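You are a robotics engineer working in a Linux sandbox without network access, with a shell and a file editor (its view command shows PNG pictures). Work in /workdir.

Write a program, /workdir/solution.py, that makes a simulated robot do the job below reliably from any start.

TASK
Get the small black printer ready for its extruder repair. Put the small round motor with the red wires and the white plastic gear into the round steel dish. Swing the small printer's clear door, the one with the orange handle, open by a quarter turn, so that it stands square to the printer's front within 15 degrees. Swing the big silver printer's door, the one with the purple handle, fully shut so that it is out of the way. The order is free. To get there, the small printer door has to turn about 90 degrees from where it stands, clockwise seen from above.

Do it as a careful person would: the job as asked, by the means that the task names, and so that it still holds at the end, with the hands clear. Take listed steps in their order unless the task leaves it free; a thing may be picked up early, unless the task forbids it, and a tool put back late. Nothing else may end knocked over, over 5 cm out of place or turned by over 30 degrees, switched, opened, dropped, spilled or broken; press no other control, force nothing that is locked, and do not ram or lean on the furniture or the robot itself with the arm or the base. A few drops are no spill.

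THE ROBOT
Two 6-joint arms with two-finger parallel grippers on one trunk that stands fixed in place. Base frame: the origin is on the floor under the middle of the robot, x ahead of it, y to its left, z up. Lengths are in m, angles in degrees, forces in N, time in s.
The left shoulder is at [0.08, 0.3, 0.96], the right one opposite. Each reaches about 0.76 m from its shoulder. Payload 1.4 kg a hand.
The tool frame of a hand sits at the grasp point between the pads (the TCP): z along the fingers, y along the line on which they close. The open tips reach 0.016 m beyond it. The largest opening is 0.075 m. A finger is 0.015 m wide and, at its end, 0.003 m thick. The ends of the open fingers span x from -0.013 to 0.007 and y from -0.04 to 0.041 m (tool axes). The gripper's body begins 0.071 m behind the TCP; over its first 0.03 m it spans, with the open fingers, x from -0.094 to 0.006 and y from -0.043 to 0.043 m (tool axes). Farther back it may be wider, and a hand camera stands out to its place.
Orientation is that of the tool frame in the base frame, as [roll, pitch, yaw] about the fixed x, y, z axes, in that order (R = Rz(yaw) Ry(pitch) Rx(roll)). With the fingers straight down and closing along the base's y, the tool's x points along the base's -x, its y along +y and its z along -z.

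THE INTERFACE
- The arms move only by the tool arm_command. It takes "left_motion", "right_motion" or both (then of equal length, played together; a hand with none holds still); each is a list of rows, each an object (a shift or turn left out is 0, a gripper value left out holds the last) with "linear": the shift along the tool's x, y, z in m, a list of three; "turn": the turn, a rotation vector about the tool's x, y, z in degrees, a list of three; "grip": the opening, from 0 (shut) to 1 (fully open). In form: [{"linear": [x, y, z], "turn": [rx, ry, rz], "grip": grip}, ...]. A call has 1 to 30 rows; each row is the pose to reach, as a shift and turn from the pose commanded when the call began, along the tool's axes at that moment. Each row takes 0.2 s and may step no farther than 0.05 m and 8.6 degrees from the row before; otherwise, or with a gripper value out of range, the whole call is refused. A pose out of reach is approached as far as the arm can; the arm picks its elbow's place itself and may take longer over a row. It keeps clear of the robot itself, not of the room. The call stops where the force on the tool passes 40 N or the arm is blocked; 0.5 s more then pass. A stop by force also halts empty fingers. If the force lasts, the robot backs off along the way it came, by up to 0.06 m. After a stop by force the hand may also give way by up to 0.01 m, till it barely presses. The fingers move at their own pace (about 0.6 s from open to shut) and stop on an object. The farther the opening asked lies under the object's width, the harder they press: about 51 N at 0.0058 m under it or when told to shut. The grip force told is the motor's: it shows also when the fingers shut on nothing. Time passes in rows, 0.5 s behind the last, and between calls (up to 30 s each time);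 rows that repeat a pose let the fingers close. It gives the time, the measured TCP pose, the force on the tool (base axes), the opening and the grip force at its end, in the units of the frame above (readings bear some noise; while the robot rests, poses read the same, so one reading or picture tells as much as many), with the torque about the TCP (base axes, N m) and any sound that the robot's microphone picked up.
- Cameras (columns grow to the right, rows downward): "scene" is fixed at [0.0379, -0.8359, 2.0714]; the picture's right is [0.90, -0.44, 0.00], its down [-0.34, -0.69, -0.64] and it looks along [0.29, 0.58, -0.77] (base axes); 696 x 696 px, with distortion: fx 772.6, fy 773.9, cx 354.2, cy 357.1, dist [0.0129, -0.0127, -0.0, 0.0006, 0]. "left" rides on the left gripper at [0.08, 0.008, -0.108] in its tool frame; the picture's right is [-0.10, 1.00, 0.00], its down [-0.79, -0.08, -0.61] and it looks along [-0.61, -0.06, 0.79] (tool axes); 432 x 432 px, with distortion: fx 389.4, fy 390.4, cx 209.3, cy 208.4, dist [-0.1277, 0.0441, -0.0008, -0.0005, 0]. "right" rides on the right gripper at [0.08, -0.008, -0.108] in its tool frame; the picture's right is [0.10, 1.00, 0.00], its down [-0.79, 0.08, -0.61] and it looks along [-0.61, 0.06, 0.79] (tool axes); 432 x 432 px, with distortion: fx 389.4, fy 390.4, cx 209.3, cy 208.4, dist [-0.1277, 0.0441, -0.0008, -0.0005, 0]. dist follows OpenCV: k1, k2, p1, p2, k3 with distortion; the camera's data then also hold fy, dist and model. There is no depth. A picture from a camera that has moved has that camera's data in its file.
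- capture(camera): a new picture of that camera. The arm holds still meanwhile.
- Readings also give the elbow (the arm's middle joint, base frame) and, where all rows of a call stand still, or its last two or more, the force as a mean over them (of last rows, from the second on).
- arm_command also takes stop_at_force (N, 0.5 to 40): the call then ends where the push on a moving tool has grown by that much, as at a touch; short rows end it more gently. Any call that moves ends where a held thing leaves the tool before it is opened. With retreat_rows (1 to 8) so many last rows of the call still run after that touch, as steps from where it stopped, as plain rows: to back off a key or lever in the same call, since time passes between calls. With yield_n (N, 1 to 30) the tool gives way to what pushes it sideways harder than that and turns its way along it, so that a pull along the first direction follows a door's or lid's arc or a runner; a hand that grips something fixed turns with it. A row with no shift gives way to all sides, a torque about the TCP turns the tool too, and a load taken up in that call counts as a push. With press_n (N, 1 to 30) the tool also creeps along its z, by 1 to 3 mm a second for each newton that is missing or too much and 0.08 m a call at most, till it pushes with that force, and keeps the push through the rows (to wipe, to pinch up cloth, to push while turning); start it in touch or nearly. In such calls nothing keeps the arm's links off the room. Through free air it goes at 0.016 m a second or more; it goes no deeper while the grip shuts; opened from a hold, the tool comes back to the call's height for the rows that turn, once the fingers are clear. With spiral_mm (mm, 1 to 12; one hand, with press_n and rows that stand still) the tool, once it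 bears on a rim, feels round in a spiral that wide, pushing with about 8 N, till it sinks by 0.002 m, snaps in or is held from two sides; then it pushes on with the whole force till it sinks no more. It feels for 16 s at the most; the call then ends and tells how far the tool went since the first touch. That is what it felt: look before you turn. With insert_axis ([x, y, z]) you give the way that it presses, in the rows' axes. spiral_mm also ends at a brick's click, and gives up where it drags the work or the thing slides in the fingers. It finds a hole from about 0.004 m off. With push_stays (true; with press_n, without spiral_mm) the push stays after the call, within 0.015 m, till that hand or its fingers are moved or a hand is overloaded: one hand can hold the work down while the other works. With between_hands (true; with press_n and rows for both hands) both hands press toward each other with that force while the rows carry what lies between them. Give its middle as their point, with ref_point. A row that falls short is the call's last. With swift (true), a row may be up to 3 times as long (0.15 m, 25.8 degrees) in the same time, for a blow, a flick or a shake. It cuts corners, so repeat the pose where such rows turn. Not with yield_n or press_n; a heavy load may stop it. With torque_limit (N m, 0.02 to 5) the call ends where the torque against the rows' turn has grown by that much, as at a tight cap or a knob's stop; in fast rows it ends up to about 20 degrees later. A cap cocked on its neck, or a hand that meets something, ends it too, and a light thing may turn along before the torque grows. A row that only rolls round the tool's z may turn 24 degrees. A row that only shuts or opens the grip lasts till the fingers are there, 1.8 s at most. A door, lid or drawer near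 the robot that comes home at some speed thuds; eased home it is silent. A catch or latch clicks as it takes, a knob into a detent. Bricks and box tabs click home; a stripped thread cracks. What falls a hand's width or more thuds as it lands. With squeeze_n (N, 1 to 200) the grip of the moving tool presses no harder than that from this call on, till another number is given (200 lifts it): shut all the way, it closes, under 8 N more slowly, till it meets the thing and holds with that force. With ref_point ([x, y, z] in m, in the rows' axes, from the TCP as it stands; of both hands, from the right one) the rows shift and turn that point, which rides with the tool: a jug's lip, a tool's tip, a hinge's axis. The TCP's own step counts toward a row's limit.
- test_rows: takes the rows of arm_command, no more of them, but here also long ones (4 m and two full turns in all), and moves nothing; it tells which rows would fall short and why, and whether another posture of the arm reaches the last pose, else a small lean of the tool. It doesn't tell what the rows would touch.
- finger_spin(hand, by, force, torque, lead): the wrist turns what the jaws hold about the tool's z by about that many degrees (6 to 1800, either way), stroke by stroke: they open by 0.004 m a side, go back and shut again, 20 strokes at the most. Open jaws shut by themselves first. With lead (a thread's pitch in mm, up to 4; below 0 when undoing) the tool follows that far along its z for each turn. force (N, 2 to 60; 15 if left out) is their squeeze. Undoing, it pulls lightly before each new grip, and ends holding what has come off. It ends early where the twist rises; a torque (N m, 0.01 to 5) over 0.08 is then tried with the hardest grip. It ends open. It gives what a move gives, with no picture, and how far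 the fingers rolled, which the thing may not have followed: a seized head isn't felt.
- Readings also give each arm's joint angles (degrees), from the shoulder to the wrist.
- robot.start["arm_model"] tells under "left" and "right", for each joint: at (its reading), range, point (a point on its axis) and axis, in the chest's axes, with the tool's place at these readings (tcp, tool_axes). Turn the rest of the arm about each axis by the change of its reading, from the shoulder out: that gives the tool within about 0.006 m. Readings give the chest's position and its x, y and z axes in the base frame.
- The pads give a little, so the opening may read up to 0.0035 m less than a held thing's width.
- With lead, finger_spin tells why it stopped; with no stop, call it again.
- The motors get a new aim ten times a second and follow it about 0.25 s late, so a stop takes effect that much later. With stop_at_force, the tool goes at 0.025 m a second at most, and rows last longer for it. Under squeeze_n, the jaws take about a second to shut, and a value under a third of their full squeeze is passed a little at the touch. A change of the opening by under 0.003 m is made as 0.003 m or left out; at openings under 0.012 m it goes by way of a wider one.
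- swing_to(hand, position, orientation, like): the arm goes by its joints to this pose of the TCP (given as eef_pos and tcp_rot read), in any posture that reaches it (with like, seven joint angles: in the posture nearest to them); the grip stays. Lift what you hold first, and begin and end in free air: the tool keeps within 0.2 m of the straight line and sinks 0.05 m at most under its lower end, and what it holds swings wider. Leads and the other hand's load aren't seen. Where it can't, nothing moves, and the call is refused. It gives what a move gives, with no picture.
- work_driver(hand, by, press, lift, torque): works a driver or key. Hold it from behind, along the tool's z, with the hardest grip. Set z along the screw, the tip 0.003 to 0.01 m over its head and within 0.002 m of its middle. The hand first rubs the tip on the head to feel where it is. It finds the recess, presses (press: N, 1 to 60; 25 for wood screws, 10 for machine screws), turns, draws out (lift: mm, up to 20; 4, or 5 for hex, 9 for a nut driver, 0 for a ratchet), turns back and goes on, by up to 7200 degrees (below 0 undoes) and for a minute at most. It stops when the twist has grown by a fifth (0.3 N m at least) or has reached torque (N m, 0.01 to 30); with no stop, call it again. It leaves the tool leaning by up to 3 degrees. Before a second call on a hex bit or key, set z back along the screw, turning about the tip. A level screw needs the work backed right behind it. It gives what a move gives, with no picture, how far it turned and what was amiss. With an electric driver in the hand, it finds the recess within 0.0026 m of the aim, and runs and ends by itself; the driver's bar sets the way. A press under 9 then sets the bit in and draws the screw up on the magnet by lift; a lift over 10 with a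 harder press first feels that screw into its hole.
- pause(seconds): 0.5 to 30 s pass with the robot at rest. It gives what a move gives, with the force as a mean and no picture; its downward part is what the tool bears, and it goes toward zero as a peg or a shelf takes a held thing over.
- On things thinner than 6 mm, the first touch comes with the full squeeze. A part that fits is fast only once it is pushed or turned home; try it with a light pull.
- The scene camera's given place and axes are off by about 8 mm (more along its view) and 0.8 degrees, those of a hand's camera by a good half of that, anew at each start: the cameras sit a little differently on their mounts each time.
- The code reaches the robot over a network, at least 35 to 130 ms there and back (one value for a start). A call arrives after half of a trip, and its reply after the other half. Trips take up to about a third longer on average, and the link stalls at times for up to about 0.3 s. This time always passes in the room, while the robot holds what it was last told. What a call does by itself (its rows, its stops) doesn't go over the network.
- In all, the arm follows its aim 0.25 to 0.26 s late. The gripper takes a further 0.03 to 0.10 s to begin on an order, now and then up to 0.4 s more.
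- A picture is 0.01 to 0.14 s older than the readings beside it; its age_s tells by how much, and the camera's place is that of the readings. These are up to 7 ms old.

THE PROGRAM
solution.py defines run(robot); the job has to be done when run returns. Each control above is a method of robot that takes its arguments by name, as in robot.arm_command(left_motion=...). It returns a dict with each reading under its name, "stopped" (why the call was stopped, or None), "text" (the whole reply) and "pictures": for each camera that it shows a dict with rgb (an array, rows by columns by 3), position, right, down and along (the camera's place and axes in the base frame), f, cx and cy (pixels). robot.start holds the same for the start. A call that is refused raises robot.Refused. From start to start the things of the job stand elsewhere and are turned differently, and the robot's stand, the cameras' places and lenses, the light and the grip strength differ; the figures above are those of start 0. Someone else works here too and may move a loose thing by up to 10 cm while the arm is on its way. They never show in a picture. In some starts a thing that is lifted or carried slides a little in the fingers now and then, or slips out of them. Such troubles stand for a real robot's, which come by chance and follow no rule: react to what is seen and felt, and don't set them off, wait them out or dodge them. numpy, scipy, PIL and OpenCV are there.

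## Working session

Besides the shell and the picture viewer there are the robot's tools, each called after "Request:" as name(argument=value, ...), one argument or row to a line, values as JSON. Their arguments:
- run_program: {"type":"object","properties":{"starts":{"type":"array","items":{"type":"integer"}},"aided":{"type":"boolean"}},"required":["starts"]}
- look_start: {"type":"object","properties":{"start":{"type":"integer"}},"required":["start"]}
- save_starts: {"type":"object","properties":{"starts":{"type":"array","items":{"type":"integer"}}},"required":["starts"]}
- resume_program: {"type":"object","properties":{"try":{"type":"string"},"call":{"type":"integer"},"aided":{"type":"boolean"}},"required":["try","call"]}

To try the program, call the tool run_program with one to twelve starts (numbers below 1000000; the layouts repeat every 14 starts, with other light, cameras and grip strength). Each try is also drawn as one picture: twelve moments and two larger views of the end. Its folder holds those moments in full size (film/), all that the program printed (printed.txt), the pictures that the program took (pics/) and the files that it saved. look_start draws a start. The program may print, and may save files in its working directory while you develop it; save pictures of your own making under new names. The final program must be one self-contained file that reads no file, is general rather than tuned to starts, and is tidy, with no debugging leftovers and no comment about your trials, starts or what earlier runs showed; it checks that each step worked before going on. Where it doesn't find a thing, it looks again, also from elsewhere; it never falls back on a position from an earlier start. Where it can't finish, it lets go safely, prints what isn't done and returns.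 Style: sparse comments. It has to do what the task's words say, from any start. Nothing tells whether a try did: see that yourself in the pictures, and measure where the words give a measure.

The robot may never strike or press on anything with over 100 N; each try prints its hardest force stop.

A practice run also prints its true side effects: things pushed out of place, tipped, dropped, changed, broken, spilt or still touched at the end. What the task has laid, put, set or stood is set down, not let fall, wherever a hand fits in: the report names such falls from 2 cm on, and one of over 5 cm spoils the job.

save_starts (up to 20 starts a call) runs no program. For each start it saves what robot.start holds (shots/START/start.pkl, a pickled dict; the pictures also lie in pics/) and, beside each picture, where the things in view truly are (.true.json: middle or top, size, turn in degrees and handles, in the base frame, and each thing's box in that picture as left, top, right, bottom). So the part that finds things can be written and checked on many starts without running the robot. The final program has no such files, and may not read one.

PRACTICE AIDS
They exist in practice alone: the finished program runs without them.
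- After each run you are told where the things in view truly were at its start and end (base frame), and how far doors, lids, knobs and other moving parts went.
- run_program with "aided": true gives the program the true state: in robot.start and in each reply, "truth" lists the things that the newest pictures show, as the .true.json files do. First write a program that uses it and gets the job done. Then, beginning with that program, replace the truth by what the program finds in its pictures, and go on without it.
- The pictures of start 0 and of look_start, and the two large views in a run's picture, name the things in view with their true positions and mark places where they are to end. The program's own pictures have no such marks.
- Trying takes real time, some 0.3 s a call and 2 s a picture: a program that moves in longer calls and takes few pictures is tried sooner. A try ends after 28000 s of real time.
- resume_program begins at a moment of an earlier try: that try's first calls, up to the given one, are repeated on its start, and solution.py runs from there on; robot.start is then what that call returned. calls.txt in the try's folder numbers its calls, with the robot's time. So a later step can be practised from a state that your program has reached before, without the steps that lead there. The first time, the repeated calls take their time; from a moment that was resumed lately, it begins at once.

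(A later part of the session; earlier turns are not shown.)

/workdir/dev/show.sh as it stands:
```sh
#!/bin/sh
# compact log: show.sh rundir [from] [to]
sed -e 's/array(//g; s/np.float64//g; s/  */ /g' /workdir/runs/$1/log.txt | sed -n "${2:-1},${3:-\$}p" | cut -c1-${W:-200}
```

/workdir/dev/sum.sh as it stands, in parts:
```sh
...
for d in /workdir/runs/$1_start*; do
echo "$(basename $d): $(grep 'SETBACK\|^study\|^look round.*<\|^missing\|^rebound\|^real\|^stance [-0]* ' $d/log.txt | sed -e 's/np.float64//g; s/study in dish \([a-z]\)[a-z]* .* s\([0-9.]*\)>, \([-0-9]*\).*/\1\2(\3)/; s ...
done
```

Request:
run_program(
  starts=[14,15,20,21,36,37,39,40],
  aided=true,
)

```text
start 14: the program ran to its end; ended at 164 s after 102 calls; force stops 0; side effects: small round motor was let fall 5 cm into its place; picture: runs/017_start14/film.png
truly, at the start (base frame, m): small round motor middle [0.483, 0.139, 0.76], turned -37.0 degrees; steel parts dish middle [0.39, 0.231, 0.766], turned 140.0 degrees; white gear middle [0.267, 0.283, 0.757], turned -53.0 degrees; small printer door middle [0.762, 0.281, 1.002], turned to 0.0 degrees (shut 0.0, open 115.0); big printer door middle [0.682, -0.415, 1.038], turned to 70.0 degrees (shut 0.0, open 160.0); glue stick middle [0.414, 0.428, 0.798], turned -45.0 degrees; label maker power button middle [0.569, 0.354, 0.79], slid to -0.0 (shut 0.0, open 0.002); label maker middle [0.582, 0.322, 0.775], turned -31.0 degrees; printed block middle [0.417, 0.502, 0.76], turned -45.0 degrees; label maker print button middle [0.617, 0.325, 0.79], slid to -0.0 (shut 0.0, open 0.002); steel drive gear middle [0.586, 0.171, 0.754], turned -15.0 degrees; printer print button middle [0.64, -0.223, 0.796], slid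 to -0.0 (shut 0.0, open 0.002); printer heat button middle [0.654, -0.237, 0.796], slid to -0.0 (shut 0.0, open 0.002); printed block middle [0.361, 0.559, 0.76], turned -45.0 degrees; printer home button middle [0.669, -0.251, 0.796], slid to -0.0 (shut 0.0, open 0.002); purple spacer middle [0.62, 0.17, 0.753], turned -3.0 degrees
truly, at the end (base frame, m): small round motor middle [0.395, 0.232, 0.771], turned -81.0 degrees; steel parts dish middle [0.39, 0.231, 0.766], turned 140.0 degrees; white gear middle [0.423, 0.239, 0.768], turned 29.0 degrees; small printer door middle [0.762, 0.281, 1.002], turned to 0.0 degrees (shut 0.0, open 115.0); big printer door middle [0.682, -0.415, 1.038], turned to 70.0 degrees (shut 0.0, open 160.0); 6 mm screw middle [0.555, 0.13, 0.752], turned -9.0 degrees; glue stick middle [0.414, 0.428, 0.798], turned -45.0 degrees; steel drive gear middle [0.586, 0.171, 0.754], turned -15.0 degrees; steel pin middle [0.582, 0.138, 0.751], turned -55.0 degrees; 34 mm screw middle [0.55, 0.076, 0.752], turned 96.0 degrees; label maker power button middle [0.569, 0.354, 0.79], slid to -0.0 (shut 0.0, open 0.002); 10 mm screw middle [0.572, 0.091, 0.752], turned -59.0 degrees; 10 mm screw middle [0.578, 0.098, 0.752], turned -74.0 degrees; printer print button middle [0.64, -0.223, 0.796], slid to -0.0 (shut 0.0, open 0.002); washer middle [0.567, 0.08, 0.75], turned -35.0 degrees; printer heat button middle [0.654, -0.237, 0.796], slid to -0.0 (shut 0.0, open 0.002)
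truly, parts that move: small printer door turns from 0 (shut) to 115 (open) degrees: 0 at the start, 0 to 0 on the way, 0 at the end; big printer door turns from 0 (shut) to 160 (open) degrees: 70 at the start, 70 to 70 on the way, 70 at the end; label maker power button slides from 0 (shut) to 2 (open) mm: -0 at the start, -0 to -0 on the way, -0 at the end; label maker print button slides from 0 (shut) to 2 (open) mm: -0 at the start, -0 to -0 on the way, -0 at the end; printer print button slides from 0 (shut) to 2 (open) mm: -0 at the start, -0 to -0 on the way, -0 at the end; printer heat button slides from 0 (shut) to 2 (open) mm: -0 at the start, -0 to -0 on the way, -0 at the end; printer home button slides from 0 (shut) to 2 (open) mm: -0 at the start, -0 to -0 on the way, -0 at the end; printer bed button slides from 0 (shut) to 2 (open) mm: -0 at the start, -0 to -0 on the way, -0 at the end

start 15: the program ran to its end; ended at 214 s after 132 calls; force stops 0; side effects: none; picture: runs/017_start15/film.png
truly, at the start (base frame, m): small round motor middle [0.455, 0.083, 0.76], turned 102.0 degrees; steel parts dish middle [0.396, 0.233, 0.766], turned 41.0 degrees; white gear middle [0.258, 0.393, 0.757], turned 98.0 degrees; small printer door middle [0.762, 0.281, 1.002], turned to 0.0 degrees (shut 0.0, open 115.0); big printer door middle [0.682, -0.415, 1.038], turned to 70.0 degrees (shut 0.0, open 160.0); glue stick middle [0.414, 0.428, 0.798], turned -45.0 degrees; label maker power button middle [0.569, 0.354, 0.79], slid to -0.0 (shut 0.0, open 0.002); label maker middle [0.582, 0.322, 0.775], turned -31.0 degrees; printed block middle [0.417, 0.502, 0.76], turned -45.0 degrees; label maker print button middle [0.617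, 0.325, 0.79], slid to -0.0 (shut 0.0, open 0.002); steel drive gear middle [0.586, 0.171, 0.754], turned -15.0 degrees; printer print button middle [0.64, -0.223, 0.796], slid to -0.0 (shut 0.0, open 0.002); printer heat button middle [0.654, -0.237, 0.796], slid to -0.0 (shut 0.0, open 0.002); printed block middle [0.361, 0.559, 0.76], turned -45.0 degrees; purple spacer middle [0.62, 0.17, 0.753], turned -3.0 degrees; printer home button middle [0.669, -0.251, 0.796], slid to -0.0 (shut 0.0, open 0.002)
truly, at the end (base frame, m): small round motor middle [0.388, 0.231, 0.771], turned 114.0 degrees; steel parts dish middle [0.396, 0.234, 0.766], turned 41.0 degrees; white gear middle [0.368, 0.214, 0.768], turned -138.0 degrees; small printer door middle [0.762, 0.281, 1.002], turned to 0.0 degrees (shut 0.0, open 115.0); big printer door middle [0.682, -0.415, 1.038], turned to 70.0 degrees (shut 0.0, open 160.0); glue stick middle [0.414, 0.428, 0.798], turned -45.0 degrees; printer print button middle [0.64, -0.223, 0.796], slid to -0.0 (shut 0.0, open 0.002); steel drive gear middle [0.586, 0.171, 0.754], turned -15.0 degrees; 34 mm screw middle [0.55, 0.076, 0.752], turned 96.0 degrees; printer heat button middle [0.654, -0.237, 0.796], slid to -0.0 (shut 0.0, open 0.002); label maker power button middle [0.569, 0.354, 0.79], slid to -0.0 (shut 0.0, open 0.002); 10 mm screw middle [0.572, 0.091, 0.752], turned -59.0 degrees; 10 mm screw middle [0.578, 0.098, 0.752], turned -74.0 degrees; washer middle [0.567, 0.08, 0.75], turned -35.0 degrees; printer home button middle [0.669, -0.251, 0.796], slid to -0.0 (shut 0.0, open 0.002); printer bed button middle [0.683, -0.264, 0.796], slid to -0.0 (shut 0.0, open 0.002)
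truly, parts that move: small printer door turns from 0 (shut) to 115 (open) degrees: 0 at the start, 0 to 0 on the way, 0 at the end; big printer door turns from 0 (shut) to 160 (open) degrees: 70 at the start, 70 to 70 on the way, 70 at the end; label maker power button slides from 0 (shut) to 2 (open) mm: -0 at the start, -0 to -0 on the way, -0 at the end; label maker print button slides from 0 (shut) to 2 (open) mm: -0 at the start, -0 to -0 on the way, -0 at the end; printer print button slides from 0 (shut) to 2 (open) mm: -0 at the start, -0 to -0 on the way, -0 at the end; printer heat button slides from 0 (shut) to 2 (open) mm: -0 at the start, -0 to -0 on the way, -0 at the end; printer home button slides from 0 (shut) to 2 (open) mm: -0 at the start, -0 to -0 on the way, -0 at the end; press handle slides from 0 (shut) to 58 (open) mm: -0 at the start, -0 to -0 on the way, -0 at the end

start 20: the program ran to its end; ended at 268 s after 156 calls; force stops 0; side effects: small round motor was let fall 3 cm into its place; picture: runs/017_start20/film.png
truly, at the start (base frame, m): small round motor middle [0.433, 0.189, 0.76], turned 118.0 degrees; steel parts dish middle [0.317, 0.26, 0.766], turned 39.0 degrees; white gear middle [0.378, 0.431, 0.757], turned 13.0 degrees; small printer door middle [0.762, 0.352, 1.002], turned to 0.0 degrees (shut 0.0, open 115.0); big printer door middle [0.682, -0.344, 1.038], turned to 70.0 degrees (shut 0.0, open 160.0); glue stick middle [0.414, 0.499, 0.798], turned -45.0 degrees; label maker power button middle [0.569, 0.425, 0.79], slid to -0.0 (shut 0.0, open 0.002); steel drive gear middle [0.586, 0.241, 0.754], turned -15.0 degrees; steel pin middle [0.582, 0.208, 0.751], turned -55.0 degrees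; 12 mm screw middle [0.524, 0.137, 0.752], turned -163.0 degrees; steel pin middle [0.59, 0.221, 0.751], turned -25.0 degrees; steel pin middle [0.59, 0.214, 0.751], turned -31.0 degrees; label maker middle [0.582, 0.393, 0.775], turned -31.0 degrees; 34 mm screw middle [0.55, 0.147, 0.752], turned 96.0 degrees; label maker print button middle [0.617, 0.395, 0.79], slid to -0.0 (shut 0.0, open 0.002); 6 mm screw middle [0.534, 0.126, 0.752], turned 36.0 degrees
truly, at the end (base frame, m): small round motor middle [0.326, 0.244, 0.779], turned 123.0 degrees; steel parts dish middle [0.316, 0.26, 0.766], turned 37.0 degrees; white gear middle [0.295, 0.268, 0.775], turned -13.0 degrees; small printer door middle [0.762, 0.352, 1.002], turned to 0.0 degrees (shut 0.0, open 115.0); big printer door middle [0.682, -0.344, 1.038], turned to 70.0 degrees (shut 0.0, open 160.0); 12 mm screw middle [0.524, 0.137, 0.752], turned -163.0 degrees; glue stick middle [0.414, 0.499, 0.798], turned -45.0 degrees; printer heat button middle [0.654, -0.166, 0.796], slid to -0.0 (shut 0.0, open 0.002); 6 mm screw middle [0.534, 0.126, 0.752], turned 36.0 degrees; printer home button middle [0.669, -0.18, 0.796], slid to -0.0 (shut 0.0, open 0.002); shim ring middle [0.542, 0.141, 0.75], turned -35.0 degrees; 34 mm screw middle [0.55, 0.147, 0.752], turned 96.0 degrees; printer bed button middle [0.683, -0.194, 0.796], slid to -0.0 (shut 0.0, open 0.002); printer light button middle [0.698, -0.207, 0.796], slid to -0.0 (shut 0.0, open 0.002); 9 mm screw middle [0.563, 0.139, 0.752], turned 3.0 degrees; washer middle [0.567, 0.151, 0.75], turned -35.0 degrees
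truly, parts that move: small printer door turns from 0 (shut) to 115 (open) degrees: 0 at the start, 0 to 0 on the way, 0 at the end; big printer door turns from 0 (shut) to 160 (open) degrees: 70 at the start, 70 to 70 on the way, 70 at the end; label maker power button slides from 0 (shut) to 2 (open) mm: -0 at the start, -0 to -0 on the way, -0 at the end; label maker print button slides from 0 (shut) to 2 (open) mm: -0 at the start, -0 to -0 on the way, -0 at the end; printer heat button slides from 0 (shut) to 2 (open) mm: -0 at the start, -0 to -0 on the way, -0 at the end; printer home button slides from 0 (shut) to 2 (open) mm: -0 at the start, -0 to -0 on the way, -0 at the end; printer bed button slides from 0 (shut) to 2 (open) mm: -0 at the start, -0 to -0 on the way, -0 at the end; printer light button slides from 0 (shut) to 2 (open) mm: -0 at the start, -0 to -0 on the way, -0 at the end

start 21: the program ran to its end; ended at 156 s after 101 calls; force stops 0; side effects: none; picture: runs/017_start21/film.png
truly, at the start (base frame, m): small round motor middle [0.465, 0.047, 0.76], turned -146.0 degrees; steel parts dish middle [0.375, 0.127, 0.766], turned -135.0 degrees; white gear middle [0.401, 0.263, 0.757], turned -33.0 degrees; small printer door middle [0.762, 0.21, 1.002], turned to 0.0 degrees (shut 0.0, open 115.0); big printer door middle [0.682, -0.485, 1.038], turned to 70.0 degrees (shut 0.0, open 160.0); glue stick middle [0.414, 0.357, 0.798], turned -45.0 degrees; large brass insert middle [0.417, 0.431, 0.772], slid to 0.0 (shut 0.0, open 0.006); printed block middle [0.417, 0.431, 0.76], turned -45.0 degrees; filament end middle [0.349, 0.428, 0.752], turned -37.0 degrees; label maker power button middle [0.569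, 0.283, 0.79], slid to -0.0 (shut 0.0, open 0.002); label maker middle [0.582, 0.251, 0.775], turned -31.0 degrees; printed block middle [0.361, 0.488, 0.76], turned -45.0 degrees; label maker print button middle [0.617, 0.254, 0.79], slid to -0.0 (shut 0.0, open 0.002); brass standoff middle [0.536, -0.105, 0.752], turned -113.0 degrees; failed print middle [0.426, 0.55, 0.756], turned -70.0 degrees; threaded rod middle [0.643, -0.173, 0.95], turned to -0.0 degrees (shut 0.0, open 360.0)
truly, at the end (base frame, m): small round motor middle [0.374, 0.125, 0.771], turned 111.0 degrees; steel parts dish middle [0.376, 0.129, 0.766], turned -133.0 degrees; white gear middle [0.391, 0.161, 0.773], turned -4.0 degrees; small printer door middle [0.762, 0.21, 1.002], turned to 0.0 degrees (shut 0.0, open 115.0); big printer door middle [0.682, -0.485, 1.038], turned to 70.0 degrees (shut 0.0, open 160.0); glue stick middle [0.414, 0.357, 0.798], turned -45.0 degrees; label maker power button middle [0.569, 0.283, 0.79], slid to -0.0 (shut 0.0, open 0.002); large brass insert middle [0.417, 0.431, 0.772], slid to 0.0 (shut 0.0, open 0.006); filament end middle [0.349, 0.428, 0.752], turned -37.0 degrees; printed block middle [0.417, 0.431, 0.76], turned -45.0 degrees; brass standoff middle [0.536, -0.105, 0.752], turned -113.0 degrees; label maker middle [0.582, 0.251, 0.775], turned -31.0 degrees; label maker print button middle [0.617, 0.254, 0.79], slid to -0.0 (shut 0.0, open 0.002); threaded rod middle [0.643, -0.173, 0.95], turned to -0.0 degrees (shut 0.0, open 360.0); printer home button middle [0.669, -0.321, 0.796], slid to -0.0 (shut 0.0, open 0.002); 16 mm screw middle [0.52, -0.071, 0.752], turned -22.0 degrees
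truly, parts that move: small printer door turns from 0 (shut) to 115 (open) degrees: 0 at the start, 0 to 0 on the way, 0 at the end; big printer door turns from 0 (shut) to 160 (open) degrees: 70 at the start, 70 to 70 on the way, 70 at the end; large brass insert slides from 0 (shut) to 6 (open) mm: 0 at the start, 0 to 0 on the way, 0 at the end; label maker power button slides from 0 (shut) to 2 (open) mm: -0 at the start, -0 to -0 on the way, -0 at the end; label maker print button slides from 0 (shut) to 2 (open) mm: -0 at the start, -0 to -0 on the way, -0 at the end; threaded rod turns from 0 (shut) to 360 (open) degrees: -0 at the start, -0 to -0 on the way, -0 at the end; press handle slides from 0 (shut) to 58 (open) mm: -0 at the start, -0 to -0 on the way, -0 at the end; printer home button slides from 0 (shut) to 2 (open) mm: -0 at the start, -0 to -0 on the way, -0 at the end

start 36: the program ran to its end; ended at 465 s after 298 calls; force stops 0; side effects: white gear was let fall 4 cm into its place; picture: runs/017_start36/film.png
truly, at the start (base frame, m): small round motor middle [0.421, 0.071, 0.76], turned 91.0 degrees; steel parts dish middle [0.322, 0.238, 0.766], turned 156.0 degrees; white gear middle [0.223, 0.344, 0.757], turned 115.0 degrees; small printer door middle [0.762, 0.281, 1.002], turned to 0.0 degrees (shut 0.0, open 115.0); big printer door middle [0.682, -0.415, 1.038], turned to 70.0 degrees (shut 0.0, open 160.0); glue stick middle [0.414, 0.428, 0.798], turned -45.0 degrees; label maker power button middle [0.569, 0.354, 0.79], slid to -0.0 (shut 0.0, open 0.002); label maker middle [0.582, 0.322, 0.775], turned -31.0 degrees; printed block middle [0.417, 0.502, 0.76], turned -45.0 degrees; label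 maker print button middle [0.617, 0.325, 0.79], slid to -0.0 (shut 0.0, open 0.002); steel drive gear middle [0.586, 0.171, 0.754], turned -15.0 degrees; printer print button middle [0.64, -0.223, 0.796], slid to -0.0 (shut 0.0, open 0.002); printer heat button middle [0.654, -0.237, 0.796], slid to -0.0 (shut 0.0, open 0.002); printer home button middle [0.669, -0.251, 0.796], slid to -0.0 (shut 0.0, open 0.002); purple spacer middle [0.62, 0.17, 0.753], turned -3.0 degrees; printed block middle [0.361, 0.559, 0.76], turned -45.0 degrees
truly, at the end (base frame, m): small round motor middle [0.327, 0.24, 0.771], turned -132.0 degrees; steel parts dish middle [0.322, 0.238, 0.766], turned 156.0 degrees; white gear middle [0.181, 0.263, 0.758], turned -3.0 degrees; small printer door middle [0.762, 0.281, 1.002], turned to 0.0 degrees (shut 0.0, open 115.0); big printer door middle [0.682, -0.415, 1.038], turned to 70.0 degrees (shut 0.0, open 160.0); glue stick middle [0.414, 0.428, 0.798], turned -45.0 degrees; printer print button middle [0.64, -0.223, 0.796], slid to -0.0 (shut 0.0, open 0.002); printer heat button middle [0.654, -0.237, 0.796], slid to -0.0 (shut 0.0, open 0.002); printer home button middle [0.669, -0.251, 0.796], slid to -0.0 (shut 0.0, open 0.002); printer bed button middle [0.683, -0.264, 0.796], slid to -0.0 (shut 0.0, open 0.002); printer light button middle [0.698, -0.278, 0.796], slid to -0.0 (shut 0.0, open 0.002); threaded rod middle [0.643, -0.102, 0.95], turned to -0.0 degrees (shut 0.0, open 360.0); filament end middle [0.349, 0.498, 0.752], turned -37.0 degrees; label maker power button middle [0.569, 0.354, 0.79], slid to -0.0 (shut 0.0, open 0.002); 34 mm screw middle [0.55, 0.076, 0.752], turned 96.0 degrees; steel drive gear middle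 [0.586, 0.171, 0.754], turned -15.0 degrees
truly, parts that move: small printer door turns from 0 (shut) to 115 (open) degrees: 0 at the start, 0 to 0 on the way, 0 at the end; big printer door turns from 0 (shut) to 160 (open) degrees: 70 at the start, 70 to 70 on the way, 70 at the end; label maker power button slides from 0 (shut) to 2 (open) mm: -0 at the start, -0 to -0 on the way, -0 at the end; label maker print button slides from 0 (shut) to 2 (open) mm: -0 at the start, -0 to -0 on the way, -0 at the end; printer print button slides from 0 (shut) to 2 (open) mm: -0 at the start, -0 to -0 on the way, -0 at the end; printer heat button slides from 0 (shut) to 2 (open) mm: -0 at the start, -0 to -0 on the way, -0 at the end; printer home button slides from 0 (shut) to 2 (open) mm: -0 at the start, -0 to -0 on the way, -0 at the end; press handle slides from 0 (shut) to 58 (open) mm: -0 at the start, -0 to -0 on the way, -0 at the end

start 37: the program ran to its end; ended at 241 s after 159 calls; force stops 0; side effects: none; picture: runs/017_start37/film.png
truly, at the start (base frame, m): small round motor middle [0.38, 0.113, 0.76], turned 141.0 degrees; steel parts dish middle [0.354, 0.24, 0.766], turned -45.0 degrees; white gear middle [0.283, 0.353, 0.757], turned 169.0 degrees; small printer door middle [0.691, 0.281, 1.002], turned to 0.0 degrees (shut 0.0, open 115.0); big printer door middle [0.611, -0.415, 1.038], turned to 70.0 degrees (shut 0.0, open 160.0); label maker power button middle [0.498, 0.354, 0.79], slid to -0.0 (shut 0.0, open 0.002); glue stick middle [0.343, 0.428, 0.798], turned -45.0 degrees; label maker middle [0.511, 0.322, 0.775], turned -31.0 degrees; label maker print button middle [0.547, 0.325, 0.79], slid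 to -0.0 (shut 0.0, open 0.002); printer print button middle [0.569, -0.223, 0.796], slid to -0.0 (shut 0.0, open 0.002); printer heat button middle [0.583, -0.237, 0.796], slid to -0.0 (shut 0.0, open 0.002); steel drive gear middle [0.515, 0.171, 0.754], turned -15.0 degrees; printer home button middle [0.598, -0.251, 0.796], slid to -0.0 (shut 0.0, open 0.002); 6 mm screw middle [0.484, 0.13, 0.752], turned -9.0 degrees; printer bed button middle [0.613, -0.264, 0.796], slid to -0.0 (shut 0.0, open 0.002); steel pin middle [0.519, 0.151, 0.751], turned -25.0 degrees
truly, at the end (base frame, m): small round motor middle [0.35, 0.233, 0.771], turned 154.0 degrees; steel parts dish middle [0.354, 0.24, 0.766], turned -46.0 degrees; white gear middle [0.343, 0.209, 0.768], turned -92.0 degrees; small printer door middle [0.691, 0.281, 1.002], turned to 0.0 degrees (shut 0.0, open 115.0); big printer door middle [0.611, -0.415, 1.038], turned to 70.0 degrees (shut 0.0, open 160.0); printer print button middle [0.569, -0.223, 0.796], slid to -0.0 (shut 0.0, open 0.002); printer heat button middle [0.583, -0.237, 0.796], slid to -0.0 (shut 0.0, open 0.002); printer home button middle [0.598, -0.251, 0.796], slid to -0.0 (shut 0.0, open 0.002); 6 mm screw middle [0.484, 0.13, 0.752], turned -9.0 degrees; printer bed button middle [0.613, -0.264, 0.796], slid to -0.0 (shut 0.0, open 0.002); 12 mm screw middle [0.453, 0.066, 0.752], turned -163.0 degrees; printer light button middle [0.627, -0.278, 0.796], slid to -0.0 (shut 0.0, open 0.002); shim ring middle [0.471, 0.07, 0.75], turned -35.0 degrees; glue stick middle [0.343, 0.428, 0.798], turned -45.0 degrees; 34 mm screw middle [0.479, 0.076, 0.752], turned 96.0 degrees; 6 mm screw middle [0.463, 0.055, 0.752], turned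 36.0 degrees
truly, parts that move: small printer door turns from 0 (shut) to 115 (open) degrees: 0 at the start, 0 to 0 on the way, 0 at the end; big printer door turns from 0 (shut) to 160 (open) degrees: 70 at the start, 70 to 70 on the way, 70 at the end; label maker power button slides from 0 (shut) to 2 (open) mm: -0 at the start, -0 to -0 on the way, -0 at the end; label maker print button slides from 0 (shut) to 2 (open) mm: -0 at the start, -0 to -0 on the way, -0 at the end; printer print button slides from 0 (shut) to 2 (open) mm: -0 at the start, -0 to -0 on the way, -0 at the end; printer heat button slides from 0 (shut) to 2 (open) mm: -0 at the start, -0 to -0 on the way, -0 at the end; printer home button slides from 0 (shut) to 2 (open) mm: -0 at the start, -0 to -0 on the way, -0 at the end; printer bed button slides from 0 (shut) to 2 (open) mm: -0 at the start, -0 to -0 on the way, -0 at the end

start 39: the program ran to its end; ended at 220 s after 139 calls; force stops 0; side effects: white gear was dropped, not set down; white gear was let fall 5 cm into its place; picture: runs/017_start39/film.png
truly, at the start (base frame, m): small round motor middle [0.485, 0.118, 0.76], turned -93.0 degrees; steel parts dish middle [0.424, 0.24, 0.766], turned -45.0 degrees; white gear middle [0.328, 0.303, 0.757], turned 92.0 degrees; small printer door middle [0.762, 0.281, 1.002], turned to 0.0 degrees (shut 0.0, open 115.0); big printer door middle [0.682, -0.415, 1.038], turned to 70.0 degrees (shut 0.0, open 160.0); glue stick middle [0.414, 0.428, 0.798], turned -45.0 degrees; label maker power button middle [0.569, 0.354, 0.79], slid to -0.0 (shut 0.0, open 0.002); label maker middle [0.582, 0.322, 0.775], turned -31.0 degrees; printed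 block middle [0.417, 0.502, 0.76], turned -45.0 degrees; label maker print button middle [0.617, 0.325, 0.79], slid to -0.0 (shut 0.0, open 0.002); printer print button middle [0.64, -0.223, 0.796], slid to -0.0 (shut 0.0, open 0.002); printer heat button middle [0.654, -0.237, 0.796], slid to -0.0 (shut 0.0, open 0.002); printer home button middle [0.669, -0.251, 0.796], slid to -0.0 (shut 0.0, open 0.002); printed block middle [0.361, 0.559, 0.76], turned -45.0 degrees; purple spacer middle [0.62, 0.17, 0.753], turned -3.0 degrees; 12 mm screw middle [0.524, 0.066, 0.752], turned -163.0 degrees
truly, at the end (base frame, m): small round motor middle [0.424, 0.253, 0.771], turned -72.0 degrees; steel parts dish middle [0.422, 0.246, 0.766], turned -49.0 degrees; white gear middle [0.387, 0.246, 0.768], turned 99.0 degrees; small printer door middle [0.762, 0.281, 1.002], turned to 0.0 degrees (shut 0.0, open 115.0); big printer door middle [0.682, -0.415, 1.038], turned to 70.0 degrees (shut 0.0, open 160.0); glue stick middle [0.414, 0.428, 0.798], turned -45.0 degrees; printer print button middle [0.64, -0.223, 0.796], slid to -0.0 (shut 0.0, open 0.002); filament end middle [0.349, 0.498, 0.752], turned -37.0 degrees; label maker power button middle [0.569, 0.354, 0.79], slid to -0.0 (shut 0.0, open 0.002); printer heat button middle [0.654, -0.237, 0.796], slid to -0.0 (shut 0.0, open 0.002); printer home button middle [0.669, -0.251, 0.796], slid to -0.0 (shut 0.0, open 0.002); printer bed button middle [0.683, -0.264, 0.796], slid to -0.0 (shut 0.0, open 0.002); label maker middle [0.582, 0.322, 0.775], turned -31.0 degrees; printer light button middle [0.698, -0.278, 0.796], slid to -0.0 (shut 0.0, open 0.002); label maker print button middle [0.617, 0.325,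 0.79], slid to -0.0 (shut 0.0, open 0.002); threaded rod middle [0.643, -0.102, 0.95], turned to -0.0 degrees (shut 0.0, open 360.0)
truly, parts that move: small printer door turns from 0 (shut) to 115 (open) degrees: 0 at the start, 0 to 0 on the way, 0 at the end; big printer door turns from 0 (shut) to 160 (open) degrees: 70 at the start, 70 to 70 on the way, 70 at the end; label maker power button slides from 0 (shut) to 2 (open) mm: -0 at the start, -0 to -0 on the way, -0 at the end; label maker print button slides from 0 (shut) to 2 (open) mm: -0 at the start, -0 to -0 on the way, -0 at the end; printer print button slides from 0 (shut) to 2 (open) mm: -0 at the start, -0 to -0 on the way, -0 at the end; printer heat button slides from 0 (shut) to 2 (open) mm: -0 at the start, -0 to -0 on the way, -0 at the end; printer home button slides from 0 (shut) to 2 (open) mm: -0 at the start, -0 to -0 on the way, -0 at the end; press handle slides from 0 (shut) to 58 (open) mm: -0 at the start, -0 to -0 on the way, -0 at the end

start 40: the program ran to its end; ended at 280 s after 160 calls; force stops 0; side effects: white gear was dropped, not set down; white gear was let fall 6 cm into its place; picture: runs/017_start40/film.png
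truly, at the start (base frame, m): small round motor middle [0.444, 0.148, 0.76], turned -32.0 degrees; steel parts dish middle [0.424, 0.311, 0.766], turned -45.0 degrees; white gear middle [0.279, 0.416, 0.757], turned 61.0 degrees; small printer door middle [0.762, 0.352, 1.002], turned to 0.0 degrees (shut 0.0, open 115.0); big printer door middle [0.682, -0.344, 1.038], turned to 70.0 degrees (shut 0.0, open 160.0); glue stick middle [0.414, 0.499, 0.798], turned -45.0 degrees; 6 mm screw middle [0.555, 0.201, 0.752], turned -9.0 degrees; steel drive gear middle [0.586, 0.241, 0.754], turned -15.0 degrees; steel pin middle [0.582, 0.208, 0.751], turned -55.0 degrees; steel pin middle [0.59, 0.221, 0.751], turned -25.0 degrees; steel pin middle [0.59, 0.214, 0.751], turned -31.0 degrees; label maker middle [0.582, 0.393, 0.775], turned -31.0 degrees; label maker print button middle [0.617, 0.395, 0.79], slid to -0.0 (shut 0.0, open 0.002); 3 mm screw middle [0.517, 0.112, 0.752], turned 36.0 degrees; 11 mm screw middle [0.53, 0.118, 0.752], turned -24.0 degrees; 12 mm screw middle [0.521, 0.109, 0.752], turned 69.0 degrees
truly, at the end (base frame, m): small round motor middle [0.422, 0.319, 0.771], turned -34.0 degrees; steel parts dish middle [0.424, 0.311, 0.766], turned -46.0 degrees; small printer door middle [0.762, 0.352, 1.002], turned to 0.0 degrees (shut 0.0, open 115.0); big printer door middle [0.682, -0.344, 1.038], turned to 70.0 degrees (shut 0.0, open 160.0); glue stick middle [0.414, 0.499, 0.798], turned -45.0 degrees; filament end middle [0.349, 0.569, 0.752], turned -37.0 degrees; large brass insert middle [0.417, 0.573, 0.772], slid to 0.0 (shut 0.0, open 0.006); printed block middle [0.417, 0.573, 0.76], turned -45.0 degrees; label maker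 power button middle [0.569, 0.425, 0.79], slid to -0.0 (shut 0.0, open 0.002); label maker middle [0.582, 0.393, 0.775], turned -31.0 degrees; printed block middle [0.361, 0.629, 0.76], turned -45.0 degrees; label maker print button middle [0.617, 0.395, 0.79], slid to -0.0 (shut 0.0, open 0.002); printer home button middle [0.669, -0.18, 0.796], slid to -0.0 (shut 0.0, open 0.002); printer bed button middle [0.683, -0.194, 0.796], slid to -0.0 (shut 0.0, open 0.002); printer light button middle [0.698, -0.207, 0.796], slid to -0.0 (shut 0.0, open 0.002); purple spacer middle [0.62, 0.24, 0.753], turned -3.0 degrees
truly, parts that move: small printer door turns from 0 (shut) to 115 (open) degrees: 0 at the start, 0 to 0 on the way, 0 at the end; big printer door turns from 0 (shut) to 160 (open) degrees: 70 at the start, 70 to 70 on the way, 70 at the end; label maker print button slides from 0 (shut) to 2 (open) mm: -0 at the start, -0 to -0 on the way, -0 at the end; printer home button slides from 0 (shut) to 2 (open) mm: -0 at the start, -0 to -0 on the way, -0 at the end; printer bed button slides from 0 (shut) to 2 (open) mm: -0 at the start, -0 to -0 on the way, -0 at the end; printer light button slides from 0 (shut) to 2 (open) mm: -0 at the start, -0 to -0 on the way, -0 at the end; press handle slides from 0 (shut) to 58 (open) mm: -0 at the start, -0 to -0 on the way, -0 at the end; threaded rod turns from 0 (shut) to 360 (open) degrees: -0 at the start, -0 to -0 on the way, -0 at the end
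```

```bash
cd /workdir; for d in runs/017_*; do echo == $d; grep -n -E "DROP|TRUTH|SETBACK|^grasp|^nudge|^look round .*<|left the tool|force on the tool" $d/log.txt | sed -e 's/np.float64//g; s/  */ /g' | cut -c1-120; done
```

```text
== runs/017_start14
19:grasp motor 0.0 -16 90
36:DROP motor off 60
39:SETBACK the motor slipped out
56:TRUTH motor None ([0.396, 0.232, 0.771], -81.0, 0, 'r', 6)
59:look round motor <383.6 223.9 760.4 yaw -78 tilt 0 s0.50>
60:grasp gear 0.3 -51 90
76:DROP gear off 65
79:SETBACK the gear slipped out
96:TRUTH gear <324.9 302.9 763.3 yaw -150 tilt 112 s0.88> ([0.342, 0.301, 0.758], 29.0, 69, 'r', 85)
97:grasp gear 6.3 41 90
133:TRUTH gear <408.1 242.2 773.8 yaw -147 tilt 112 s0.60> ([0.423, 0.239, 0.768], 29.0, 64, 'r', 34)
== runs/017_start15
19:grasp motor 0.1 -57 90
35:DROP motor off 67
38:SETBACK the motor slipped out
55:TRUTH motor <429.4 154.8 752.4 yaw 122 tilt 5 s0.52> ([0.427, 0.138, 0.76], 121.0, 0, 'r', 101)
56:grasp motor 1.0 -46 90
94:TRUTH motor <394.9 246.1 756.4 yaw 121 tilt 8 s0.44> ([0.391, 0.23, 0.771], 119.0, 0, 'r', 6)
95:grasp gear 0.6 98 90
111:DROP gear off 61
114:SETBACK the gear slipped out
131:TRUTH gear None ([0.381, 0.323, 0.758], -158.0, 91, 'r', 90)
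134:look round gear <387.8 324.5 761.9 yaw 22 tilt 112 s0.82>
135:grasp gear 6.1 24 105
173:TRUTH gear <377.2 221.7 772.7 yaw 43 tilt 112 s0.52> ([0.368, 0.214, 0.768], -138.0, 90, 'r', 34)
== runs/017_start20
19:grasp motor 0.1 -41 90
32: [23] l t45.1 n3 at [414.8 200.4 805.8] lag [-2.2 -0.4 -3.9] [ 0.1 0.7 -0.2] yaw -41 dn 90 F [ 0.7 -0.4 0.3] gap 0.0 
33:SETBACK the left arm was stopped: stopped in row 3 (left hand): the held thing left the tool; the commanded pose is n
50:TRUTH motor <397.3 191.6 749.9 yaw 129 tilt 3 s0.62> ([0.412, 0.182, 0.76], 127.0, 0, 'r', 123)
51:grasp motor 0.1 -33 90
66: [50] l t101.7 n5 at [300.4 262.6 816.4] lag [-0.7 -1.2 -1.4] [ 0.3 0.5 -0.2] yaw -33 dn 90 F [ 0.5 0.2 -0.6] gap 9.4
67:SETBACK the left arm was stopped: stopped in row 5 (left hand): the held thing left the tool; the commanded pose is n
84:TRUTH motor <312.9 250.3 765.4 yaw 129 tilt 22 s0.56> ([0.326, 0.244, 0.779], 127.0, 19, 'r', 18)
85:grasp gear 6.3 -2 90
101:DROP gear off 64
104:SETBACK the gear slipped out
121:TRUTH gear <355.7 312.9 759.0 yaw -178 tilt 112 s0.85> ([0.38, 0.318, 0.758], 0.0, 23, 'r', 86)
122:grasp gear 10.7 7 105
160:TRUTH gear None ([0.295, 0.268, 0.775], -13.0, 12, 'r', 22)
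208:TRUTH gear <268.4 229.3 768.6 yaw -138 tilt 112 s0.45> ([0.295, 0.268, 0.775], -13.0, 12, 'r', 22)
== runs/017_start21
19:grasp motor 1.2 47 90
36:DROP motor off 72
39:SETBACK the motor slipped out
56:TRUTH motor <388.2 46.3 752.9 yaw 92 tilt 5 s0.58> ([0.381, 0.036, 0.76], 91.0, 0, 'r', 92)
57:grasp motor 0.5 -73 90
94:TRUTH motor <375.4 139.6 766.2 yaw 114 tilt 0 s0.46> ([0.374, 0.125, 0.771], 111.0, 0, 'r', 4)
95:grasp gear 0.2 -36 90
111:DROP gear off 61
114:SETBACK the gear slipped out
131:TRUTH gear <352.9 126.7 775.0 yaw 106 tilt 112 s0.45> ([0.391, 0.161, 0.773], -4.0, 77, 'r', 35)
== runs/017_start36
19:grasp motor 0.1 -67 90
35:DROP motor off 70
38:SETBACK the motor slipped out
55:TRUTH motor <360.4 156.7 754.3 yaw -152 tilt 2 s0.64> ([0.388, 0.16, 0.76], -153.0, 0, 'r', 102)
56:grasp motor 8.7 35 90
93:TRUTH motor <298.6 232.6 765.1 yaw -133 tilt 0 s0.60> ([0.327, 0.24, 0.771], -132.0, 0, 'r', 5)
94:grasp gear 0.6 -65 90
109:DROP gear off 68
112:SETBACK the gear slipped out
129:TRUTH gear None ([0.181, 0.263, 0.758], -3.0, 77, 'r', 143)
177:TRUTH gear None ([0.181, 0.263, 0.758], -3.0, 77, 'r', 143)
178:SETBACK the gear is not to be seen
226:TRUTH gear None ([0.181, 0.263, 0.758], -3.0, 77, 'r', 143)
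227:SETBACK the gear is not to be seen
275:TRUTH gear None ([0.181, 0.263, 0.758], -3.0, 77, 'r', 143)
276:SETBACK the gear is not to be seen
324:TRUTH gear None ([0.181, 0.263, 0.758], -3.0, 77, 'r', 143)
325:SETBACK the gear is not to be seen
373:TRUTH gear None ([0.181, 0.263, 0.758], -3.0, 77, 'r', 143)
374:SETBACK the gear is not to be seen
422:TRUTH gear <342.4 211.2 771.3 yaw -34 tilt 112 s0.43> ([0.181, 0.263, 0.758], -3.0, 77, 'r', 143)
== runs/017_start37
19:grasp motor 0.0 -19 90
27:SETBACK the motor is not where it was
28:grasp motor 0.0 -21 90
45:DROP motor off 60
48:SETBACK the motor slipped out
65:TRUTH motor <353.7 138.3 750.9 yaw 174 tilt 2 s0.62> ([0.369, 0.127, 0.76], 174.0, 0, 'r', 114)
66:grasp motor 2.2 1 90
103:TRUTH motor <342.4 246.2 760.9 yaw 155 tilt 0 s0.51> ([0.353, 0.234, 0.771], 155.0, 0, 'r', 6)
104:grasp gear 0.2 -14 90
120:DROP gear off 72
123:SETBACK the gear slipped out
140:TRUTH gear None ([0.294, 0.297, 0.758], -173.0, 23, 'r', 83)
143:look round gear <299.5 291.9 761.8 yaw 7 tilt 112 s0.90>
144:grasp gear 24.3 -2 80
145:nudge 38 [262.5 262.9 769.7] [329.4 315.4 769.7]
154:SETBACK the gear lies too near the dish
166:TRUTH gear <335.6 327.5 759.1 yaw 8 tilt 112 s0.83> ([0.327, 0.33, 0.757], -173.0, 22, 'r', 94)
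167:grasp gear 1.0 6 90
205:TRUTH gear <341.2 217.9 771.3 yaw 85 tilt 112 s0.62> ([0.343, 0.209, 0.768], -92.0, 23, 'r', 33)
== runs/017_start39
19:grasp motor 1.5 -70 80
27:SETBACK the motor is not where it was
28:grasp motor 0.2 -71 90
45:DROP motor off 57
48:SETBACK the motor slipped out
65:TRUTH motor <445.3 166.5 764.6 yaw -30 tilt 60 s0.51> ([0.431, 0.176, 0.783], -34.0, 57, 'r', 64)
66:grasp motor 13.0 -84 90
105:TRUTH motor <430.6 249.5 767.8 yaw -72 tilt 21 s0.55> ([0.42, 0.268, 0.78], -73.0, 20, 'r', 22)
106:grasp motor 2.9 -63 90
144:TRUTH motor <434.7 230.3 763.0 yaw -73 tilt 0 s0.60> ([0.424, 0.253, 0.771], -72.0, 0, 'r', 7)
145:grasp gear 0.9 92 90
161:DROP gear off 57
164:SETBACK the gear slipped out
181:TRUTH gear <406.4 229.6 772.0 yaw -81 tilt 112 s0.50> ([0.387, 0.246, 0.768], 99.0, 41, 'r', 35)
== runs/017_start40
19:grasp motor 0.0 -9 90
35:DROP motor off 71
38:SETBACK the motor slipped out
56:TRUTH motor <482.7 249.8 769.8 yaw 40 tilt 86 s0.41> ([0.487, 0.256, 0.784], 47.0, 88, 'r', 84)
57:grasp motor 8.9 -42 90
95:TRUTH motor <415.1 315.5 764.4 yaw -42 tilt 26 s0.51> ([0.409, 0.333, 0.781], -43.0, 23, 'r', 27)
96:grasp motor 2.7 -38 90
111: [85] l t171.3 n1 at [414.1 312.4 826.8] lag [ -3.6 0.3 -11.1] [0.2 0.9 0.3] yaw -38 dn 90 F [ 0.3 -0.1 -0.3] gap 0.
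112:SETBACK the left arm was stopped: stopped in row 1 (left hand): the held thing left the tool; the commanded pose is 
129:TRUTH motor <413.2 313.6 764.3 yaw -29 tilt 26 s0.50> ([0.405, 0.33, 0.781], -30.0, 23, 'r', 27)
130:grasp motor 3.8 -28 90
168:TRUTH motor <432.5 297.7 762.4 yaw -34 tilt 0 s0.57> ([0.422, 0.319, 0.771], -34.0, 0, 'r', 8)
169:grasp gear 0.1 60 90
186:DROP gear off 66
189:SETBACK the gear slipped out
205:TRUTH gear <463.2 316.6 765.3 yaw -2 tilt 112 s0.55> ([0.442, 0.363, 0.758], -158.0, 50, 'r', 55)
```

```bash
cd /workdir && dev/show.sh 017_start14 30 60 | cut -c1-160; echo; dev/show.sh 017_start39 154 164 | cut -c1-160; echo; dev/show.sh 017_start20 26 33 | cut -c1-160;  dev/show.sh 017_start20 58 67 | cut -c1-160; echo; dev/show.sh 017_start40 103 112 | cut -c1-160
```

```text
miss [ 3.7 -1. 0.3]
 [22] l t40.1 n2 at [487.6 130. 770.5] lag [ 1.2 -1.4 4.9] [-0.1 -0.4 -0.1] yaw -16 dn 90 F [-6.5 2.1 0.3] gap 34.8 
spots [(-9, -96, 75), (-2, -96, 90), (-13, -96, 105), (-22, -96, 120), (-8, -76, 75), (-1, -76, 90), (-12, -76, 105), (-22, -76, 120), (-8, -56, 75), (-1, -56, 
 [24] l t42.4 n5 at [482.2 131.2 815.2] lag [ -5.4 1.2 -12. ] [ 0.5 1.2 -0.3] yaw -16 dn 90 F [-2.3 2.3 -3.9] gap 34.8 
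 [25] l t43.2 n1 at [483.3 132.2 827.3] lag [ -4.2 2.2 -11.8] [ 0.5 1.2 -0.2] yaw -16 dn 90 F [ 0.1 -0.1 -2.4] gap 34.8 
 [26] l t45.0 n6 at [415.6 187.5 833.6] lag [-0.7 2.9 -5.3] [0.4 0.9 0.7] yaw -56 dn 90 F [ 6.8 -3.8 -1.2] gap 34.8 
DROP motor off 60
 [27] l t46.6 n2 at [415.1 188. 832.9] lag [-1.2 3.4 -6. ] [0.5 1.1 0.8] yaw -56 dn 90 F [-0.6 0.1 0.7] gap 46.8 
 [28] l t49.0 n2 at [415. 187.9 833. ] lag [-1.3 3.3 -5.9] [0.5 1.1 0.8] yaw -56 dn 90 F [-1.9 0.2 -0.9] gap 0.0 
SETBACK the motor slipped out
 [29] l t50.0 n2 at [415.1 187.9 833. ] lag [-1.2 3.3 -5.9] [0.5 1.1 0.8] yaw -56 dn 90 F [-1.8 0.7 -0.3] gap 0.0 
 [30] l t51.1 n2 at [415.1 188. 833. ] lag [-1.2 3.4 -5.9] [0.5 1.1 0.8] yaw -56 dn 90 F [ 0.7 -0.1 -0.3] gap 12.0 
 [31] l t52.3 n3 at [412.6 189.3 865.9] lag [-2.5 1.3 -7.1] [0.4 1. 0.4] yaw -56 dn 90 F [ 0.9 -0.4 -2.5] gap 12.0 
 [32] l t53.1 n1 at [411.6 190.1 893. ] lag [-1. 0.8 -6.9] [0.3 0.8 0.5] yaw -56 dn 90 F [ 0.4 0.2 -1.9] gap 12.0 
 [33] l t54.9 n2 at [411.7 190.2 892.8] lag [-0.9 0.9 -7.1] [0.4 0.8 0.6] yaw -56 dn 90 F [ 0.2 0.2 -0.1] gap 75.0 
 [37] l t56.2 n2 at [434.7 188.4 902.8] lag [ 0.4 -0.9 3. ] [-0.2 -0.6 0.3] yaw -65 dn 90 F [-6. 1.3 -1.3] gap 75.0 
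 [38] cap 8 left
 [39] l t58.2 n7 at [418.8 169.9 901.5] lag [-0.2 -2.3 1.7] [-0.2 -0.2 -0.6] yaw -20 dn 90 F [-5.1 2.2 -1.6] gap 75.0 
 [40] cap 9 left
 [41] l t60.3 n7 at [418.8 148.1 896.7] lag [-1.4 -1.3 -3.1] [ 0.1 0.7 -0.5] yaw 25 dn 90 F [ 4.7 -2. 0.5] gap 75.0 
 [42] cap 10 left
recheck dish <385.4 238.8 749.8 yaw 9 tilt 0 s0.38>
recheck dish <384.9 238.4 752.4 yaw 3 tilt 0 s0.55>
recheck dish <384.8 236.5 754.7 yaw 5 tilt 0 s0.55>
study in dish motor [(<384.0 225.3 761.7 yaw -79 tilt 0 s0.30>, 8)]
study fallen motor 1 [<438.6 241.0 741.4 yaw 77 tilt 82 s0.32>]
TRUTH motor None ([0.396, 0.232, 0.771], -81.0, 0, 'r', 6)
 [43] l t93.5 n13 at [381.7 181.2 936.3] lag [ 1.7 1.2 -3.7] [0.1 0.4 0.4] yaw -60 dn 90 F [ 8.6 -3.1 0.4] gap 75.0 
 [44] cap 11 left
look round motor <383.6 223.9 760.4 yaw -78 tilt 0 s0.50>
grasp gear 0.3 -51 90

 [118] l t194.9 n1 at [347.2 289.3 764.2] lag [ 1.8 -0.1 3.2] [ 0.1 -0.4 -0.1] yaw 92 dn 90 F [-1. -1.8 2.9] gap 45.0 
miss [-0. -0.2 1.3]
 [119] l t197.5 n2 at [344.7 289.1 764. ] lag [-0.7 -0.4 3.1] [-0.3 0.1 -0.1] yaw 92 dn 90 F [-0.9 -0.1 3.7] gap 23.7 
spots [(-19, -88, 75), (-15, -88, 90), (-22, -88, 105), (-28, -88, 120), (-19, -68, 75), (-16, -68, 90), (-22, -68, 105), (-28, -68, 120), (-18, -48, 75), (-15,
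 [121] l t200.1 n5 at [341.5 288.7 817.1] lag [-3.3 -0.4 -4.1] [-0.2 0.6 -0.2] yaw 92 dn 90 F [-0.7 0. -2.2] gap 23.7 
 [122] l t200.9 n1 at [340.9 288.7 821. ] lag [-3.9 -0.4 -4.4] [-0.2 0.7 -0.2] yaw 92 dn 90 F [ 0.9 1. -2.5] gap 23.7 
 [123] l t204.7 n16 at [390.5 262.6 826.5] lag [-0.5 1. 0.5] [-0. -0.2 0.7] yaw -14 dn 90 F [-5.9 1.3 0.7] gap 23.7 
DROP gear off 57
 [124] l t205.9 n2 at [390.8 262.5 826.5] lag [-0.3 0.9 0.4] [-0. -0.3 0.7] yaw -14 dn 90 F [-0.2 0.9 0.7] gap 35.7 
 [125] l t208.7 n2 at [390.6 262.5 826.5] lag [-0.5 0.9 0.5] [-0. -0.2 0.3] yaw -14 dn 90 F [0.1 0.6 0. ] gap 0.0 
SETBACK the gear slipped out

recheck motor <419.5 197.8 749.7 yaw 121 tilt 0 s0.67>
 [19] l t38.9 n2 at [417.8 199. 780.6] lag [ 2.6 -3.5 4.7] [-0.5 -0.6 -0.3] yaw -41 dn 90 F [ 1.1 -1.9 1. ] gap 56.0 
 [20] l t39.7 n1 at [418.3 199. 769.2] lag [ 2.8 -3.6 4.6] [-0.5 -0.5 -0.3] yaw -41 dn 90 F [-0.2 -0.3 1.7] gap 56.0 
miss [ 0.3 -0.1 -0.1]
 [21] l t41.5 n2 at [417.1 200.7 767.1] lag [ 1.6 -1.9 2.5] [-0.2 -0.5 -0.2] yaw -41 dn 90 F [-0.9 -1.1 0.3] gap 35.1 
spots [(-7, -101, 75), (2, -101, 90), (-7, -101, 105), (-16, -101, 120), (-6, -81, 75), (2, -81, 90), (-7, -81, 105), (-15, -81, 120), (-6, -61, 75), (1, -61, 9
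 [23] l t45.1 n3 at [414.8 200.4 805.8] lag [-2.2 -0.4 -3.9] [ 0.1 0.7 -0.2] yaw -41 dn 90 F [ 0.7 -0.4 0.3] gap 0.0 stopped in row 3 (left hand): the held thin
SETBACK the left arm was stopped: stopped in row 3 (left hand): the held thing left the tool; the commanded pose is now the measured one
recheck motor <395.4 189.0 749.5 yaw 130 tilt 0 s0.68>
 [44] l t93.4 n2 at [393.4 190.6 782.1] lag [ 2.6 -0.3 4.6] [-0.1 -0.4 0.1] yaw -33 dn 90 F [ 0.4 -0.5 0.8] gap 56.0 
 [45] l t94.4 n2 at [392.9 189.5 768.9] lag [ 1.9 -1. 4. ] [-0.1 -0.4 -0. ] yaw -33 dn 90 F [-2.1 1.7 2.4] gap 56.0 
miss [-0.8 -0.6 -0.6]
 [46] l t96.4 n2 at [392.1 190. 766.9] lag [ 1. -0.5 1.9] [-0.1 -0.4 -0. ] yaw -33 dn 90 F [-0.7 1.3 1.4] gap 35.1 
spots [(-8, -113, 75), (0, -113, 90), (-8, -113, 105), (-16, -113, 120), (-7, -93, 75), (1, -93, 90), (-7, -93, 105), (-16, -93, 120), (-7, -73, 75), (2, -73, 9
 [48] l t98.4 n3 at [388.9 191.6 803.5] lag [-3.1 1.6 -6.4] [ 0.4 0.9 -0. ] yaw -33 dn 90 F [ 0.9 0.9 -3.2] gap 35.1 
 [49] l t99.2 n1 at [388.1 192. 807.9] lag [-4. 2. -8.3] [ 0.5 1.2 -0. ] yaw -33 dn 90 F [-2. 1.8 -2.4] gap 35.1 
 [50] l t101.7 n5 at [300.4 262.6 816.4] lag [-0.7 -1.2 -1.4] [ 0.3 0.5 -0.2] yaw -33 dn 90 F [ 0.5 0.2 -0.6] gap 9.4 stopped in row 5 (left hand): the held thi
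SETBACK the left arm was stopped: stopped in row 5 (left hand): the held thing left the tool; the commanded pose is now the measured one

recheck motor <416.2 312.6 757.0 yaw -44 tilt 26 s0.51>
 [79] l t163.7 n2 at [416. 311.4 784.6] lag [2. 2. 4.9] [ 0.1 -0.6 0. ] yaw -38 dn 90 F [-2.6 0. 2.1] gap 49.6 
 [80] l t164.5 n1 at [416.3 311.1 783.6] lag [ 1.9 1.7 15.3] [ 0.3 -0.6 0.1] yaw -38 dn 90 F [ 0. -0.6 7.1] gap 49.6 
 [81] l t165.3 n1 at [416.1 312. 782.8] lag [ 1.5 2.3 21.5] [ 0.6 -0.6 0.2] yaw -38 dn 90 F [-3.1 -0.5 11.1] gap 49.3 
miss [-0.4 0.6 9.6]
 [82] l t167.1 n2 at [417.7 312.1 782.1] lag [ 3.1 2.4 20.8] [ 1. -0.8 0.2] yaw -38 dn 90 F [-4.7 0.4 11.5] gap 34.6 
spots [(-5, -98, 75), (-9, -98, 90), (-15, -98, 105), (-24, -98, 120), (-5, -78, 75), (-8, -78, 90), (-14, -78, 105), (-23, -78, 120), (-5, -58, 75), (-8, -58, 
 [84] l t169.7 n5 at [413.4 312.6 824.3] lag [-4.2 0.5 -6.7] [0.5 1.3 0.2] yaw -38 dn 90 F [ 0.1 -0.9 -3.7] gap 35.2 
 [85] l t171.3 n1 at [414.1 312.4 826.8] lag [ -3.6 0.3 -11.1] [0.2 0.9 0.3] yaw -38 dn 90 F [ 0.3 -0.1 -0.3] gap 0.0 stopped in row 1 (left hand): the held thi
SETBACK the left arm was stopped: stopped in row 1 (left hand): the held thing left the tool; the commanded pose is now the measured one
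```

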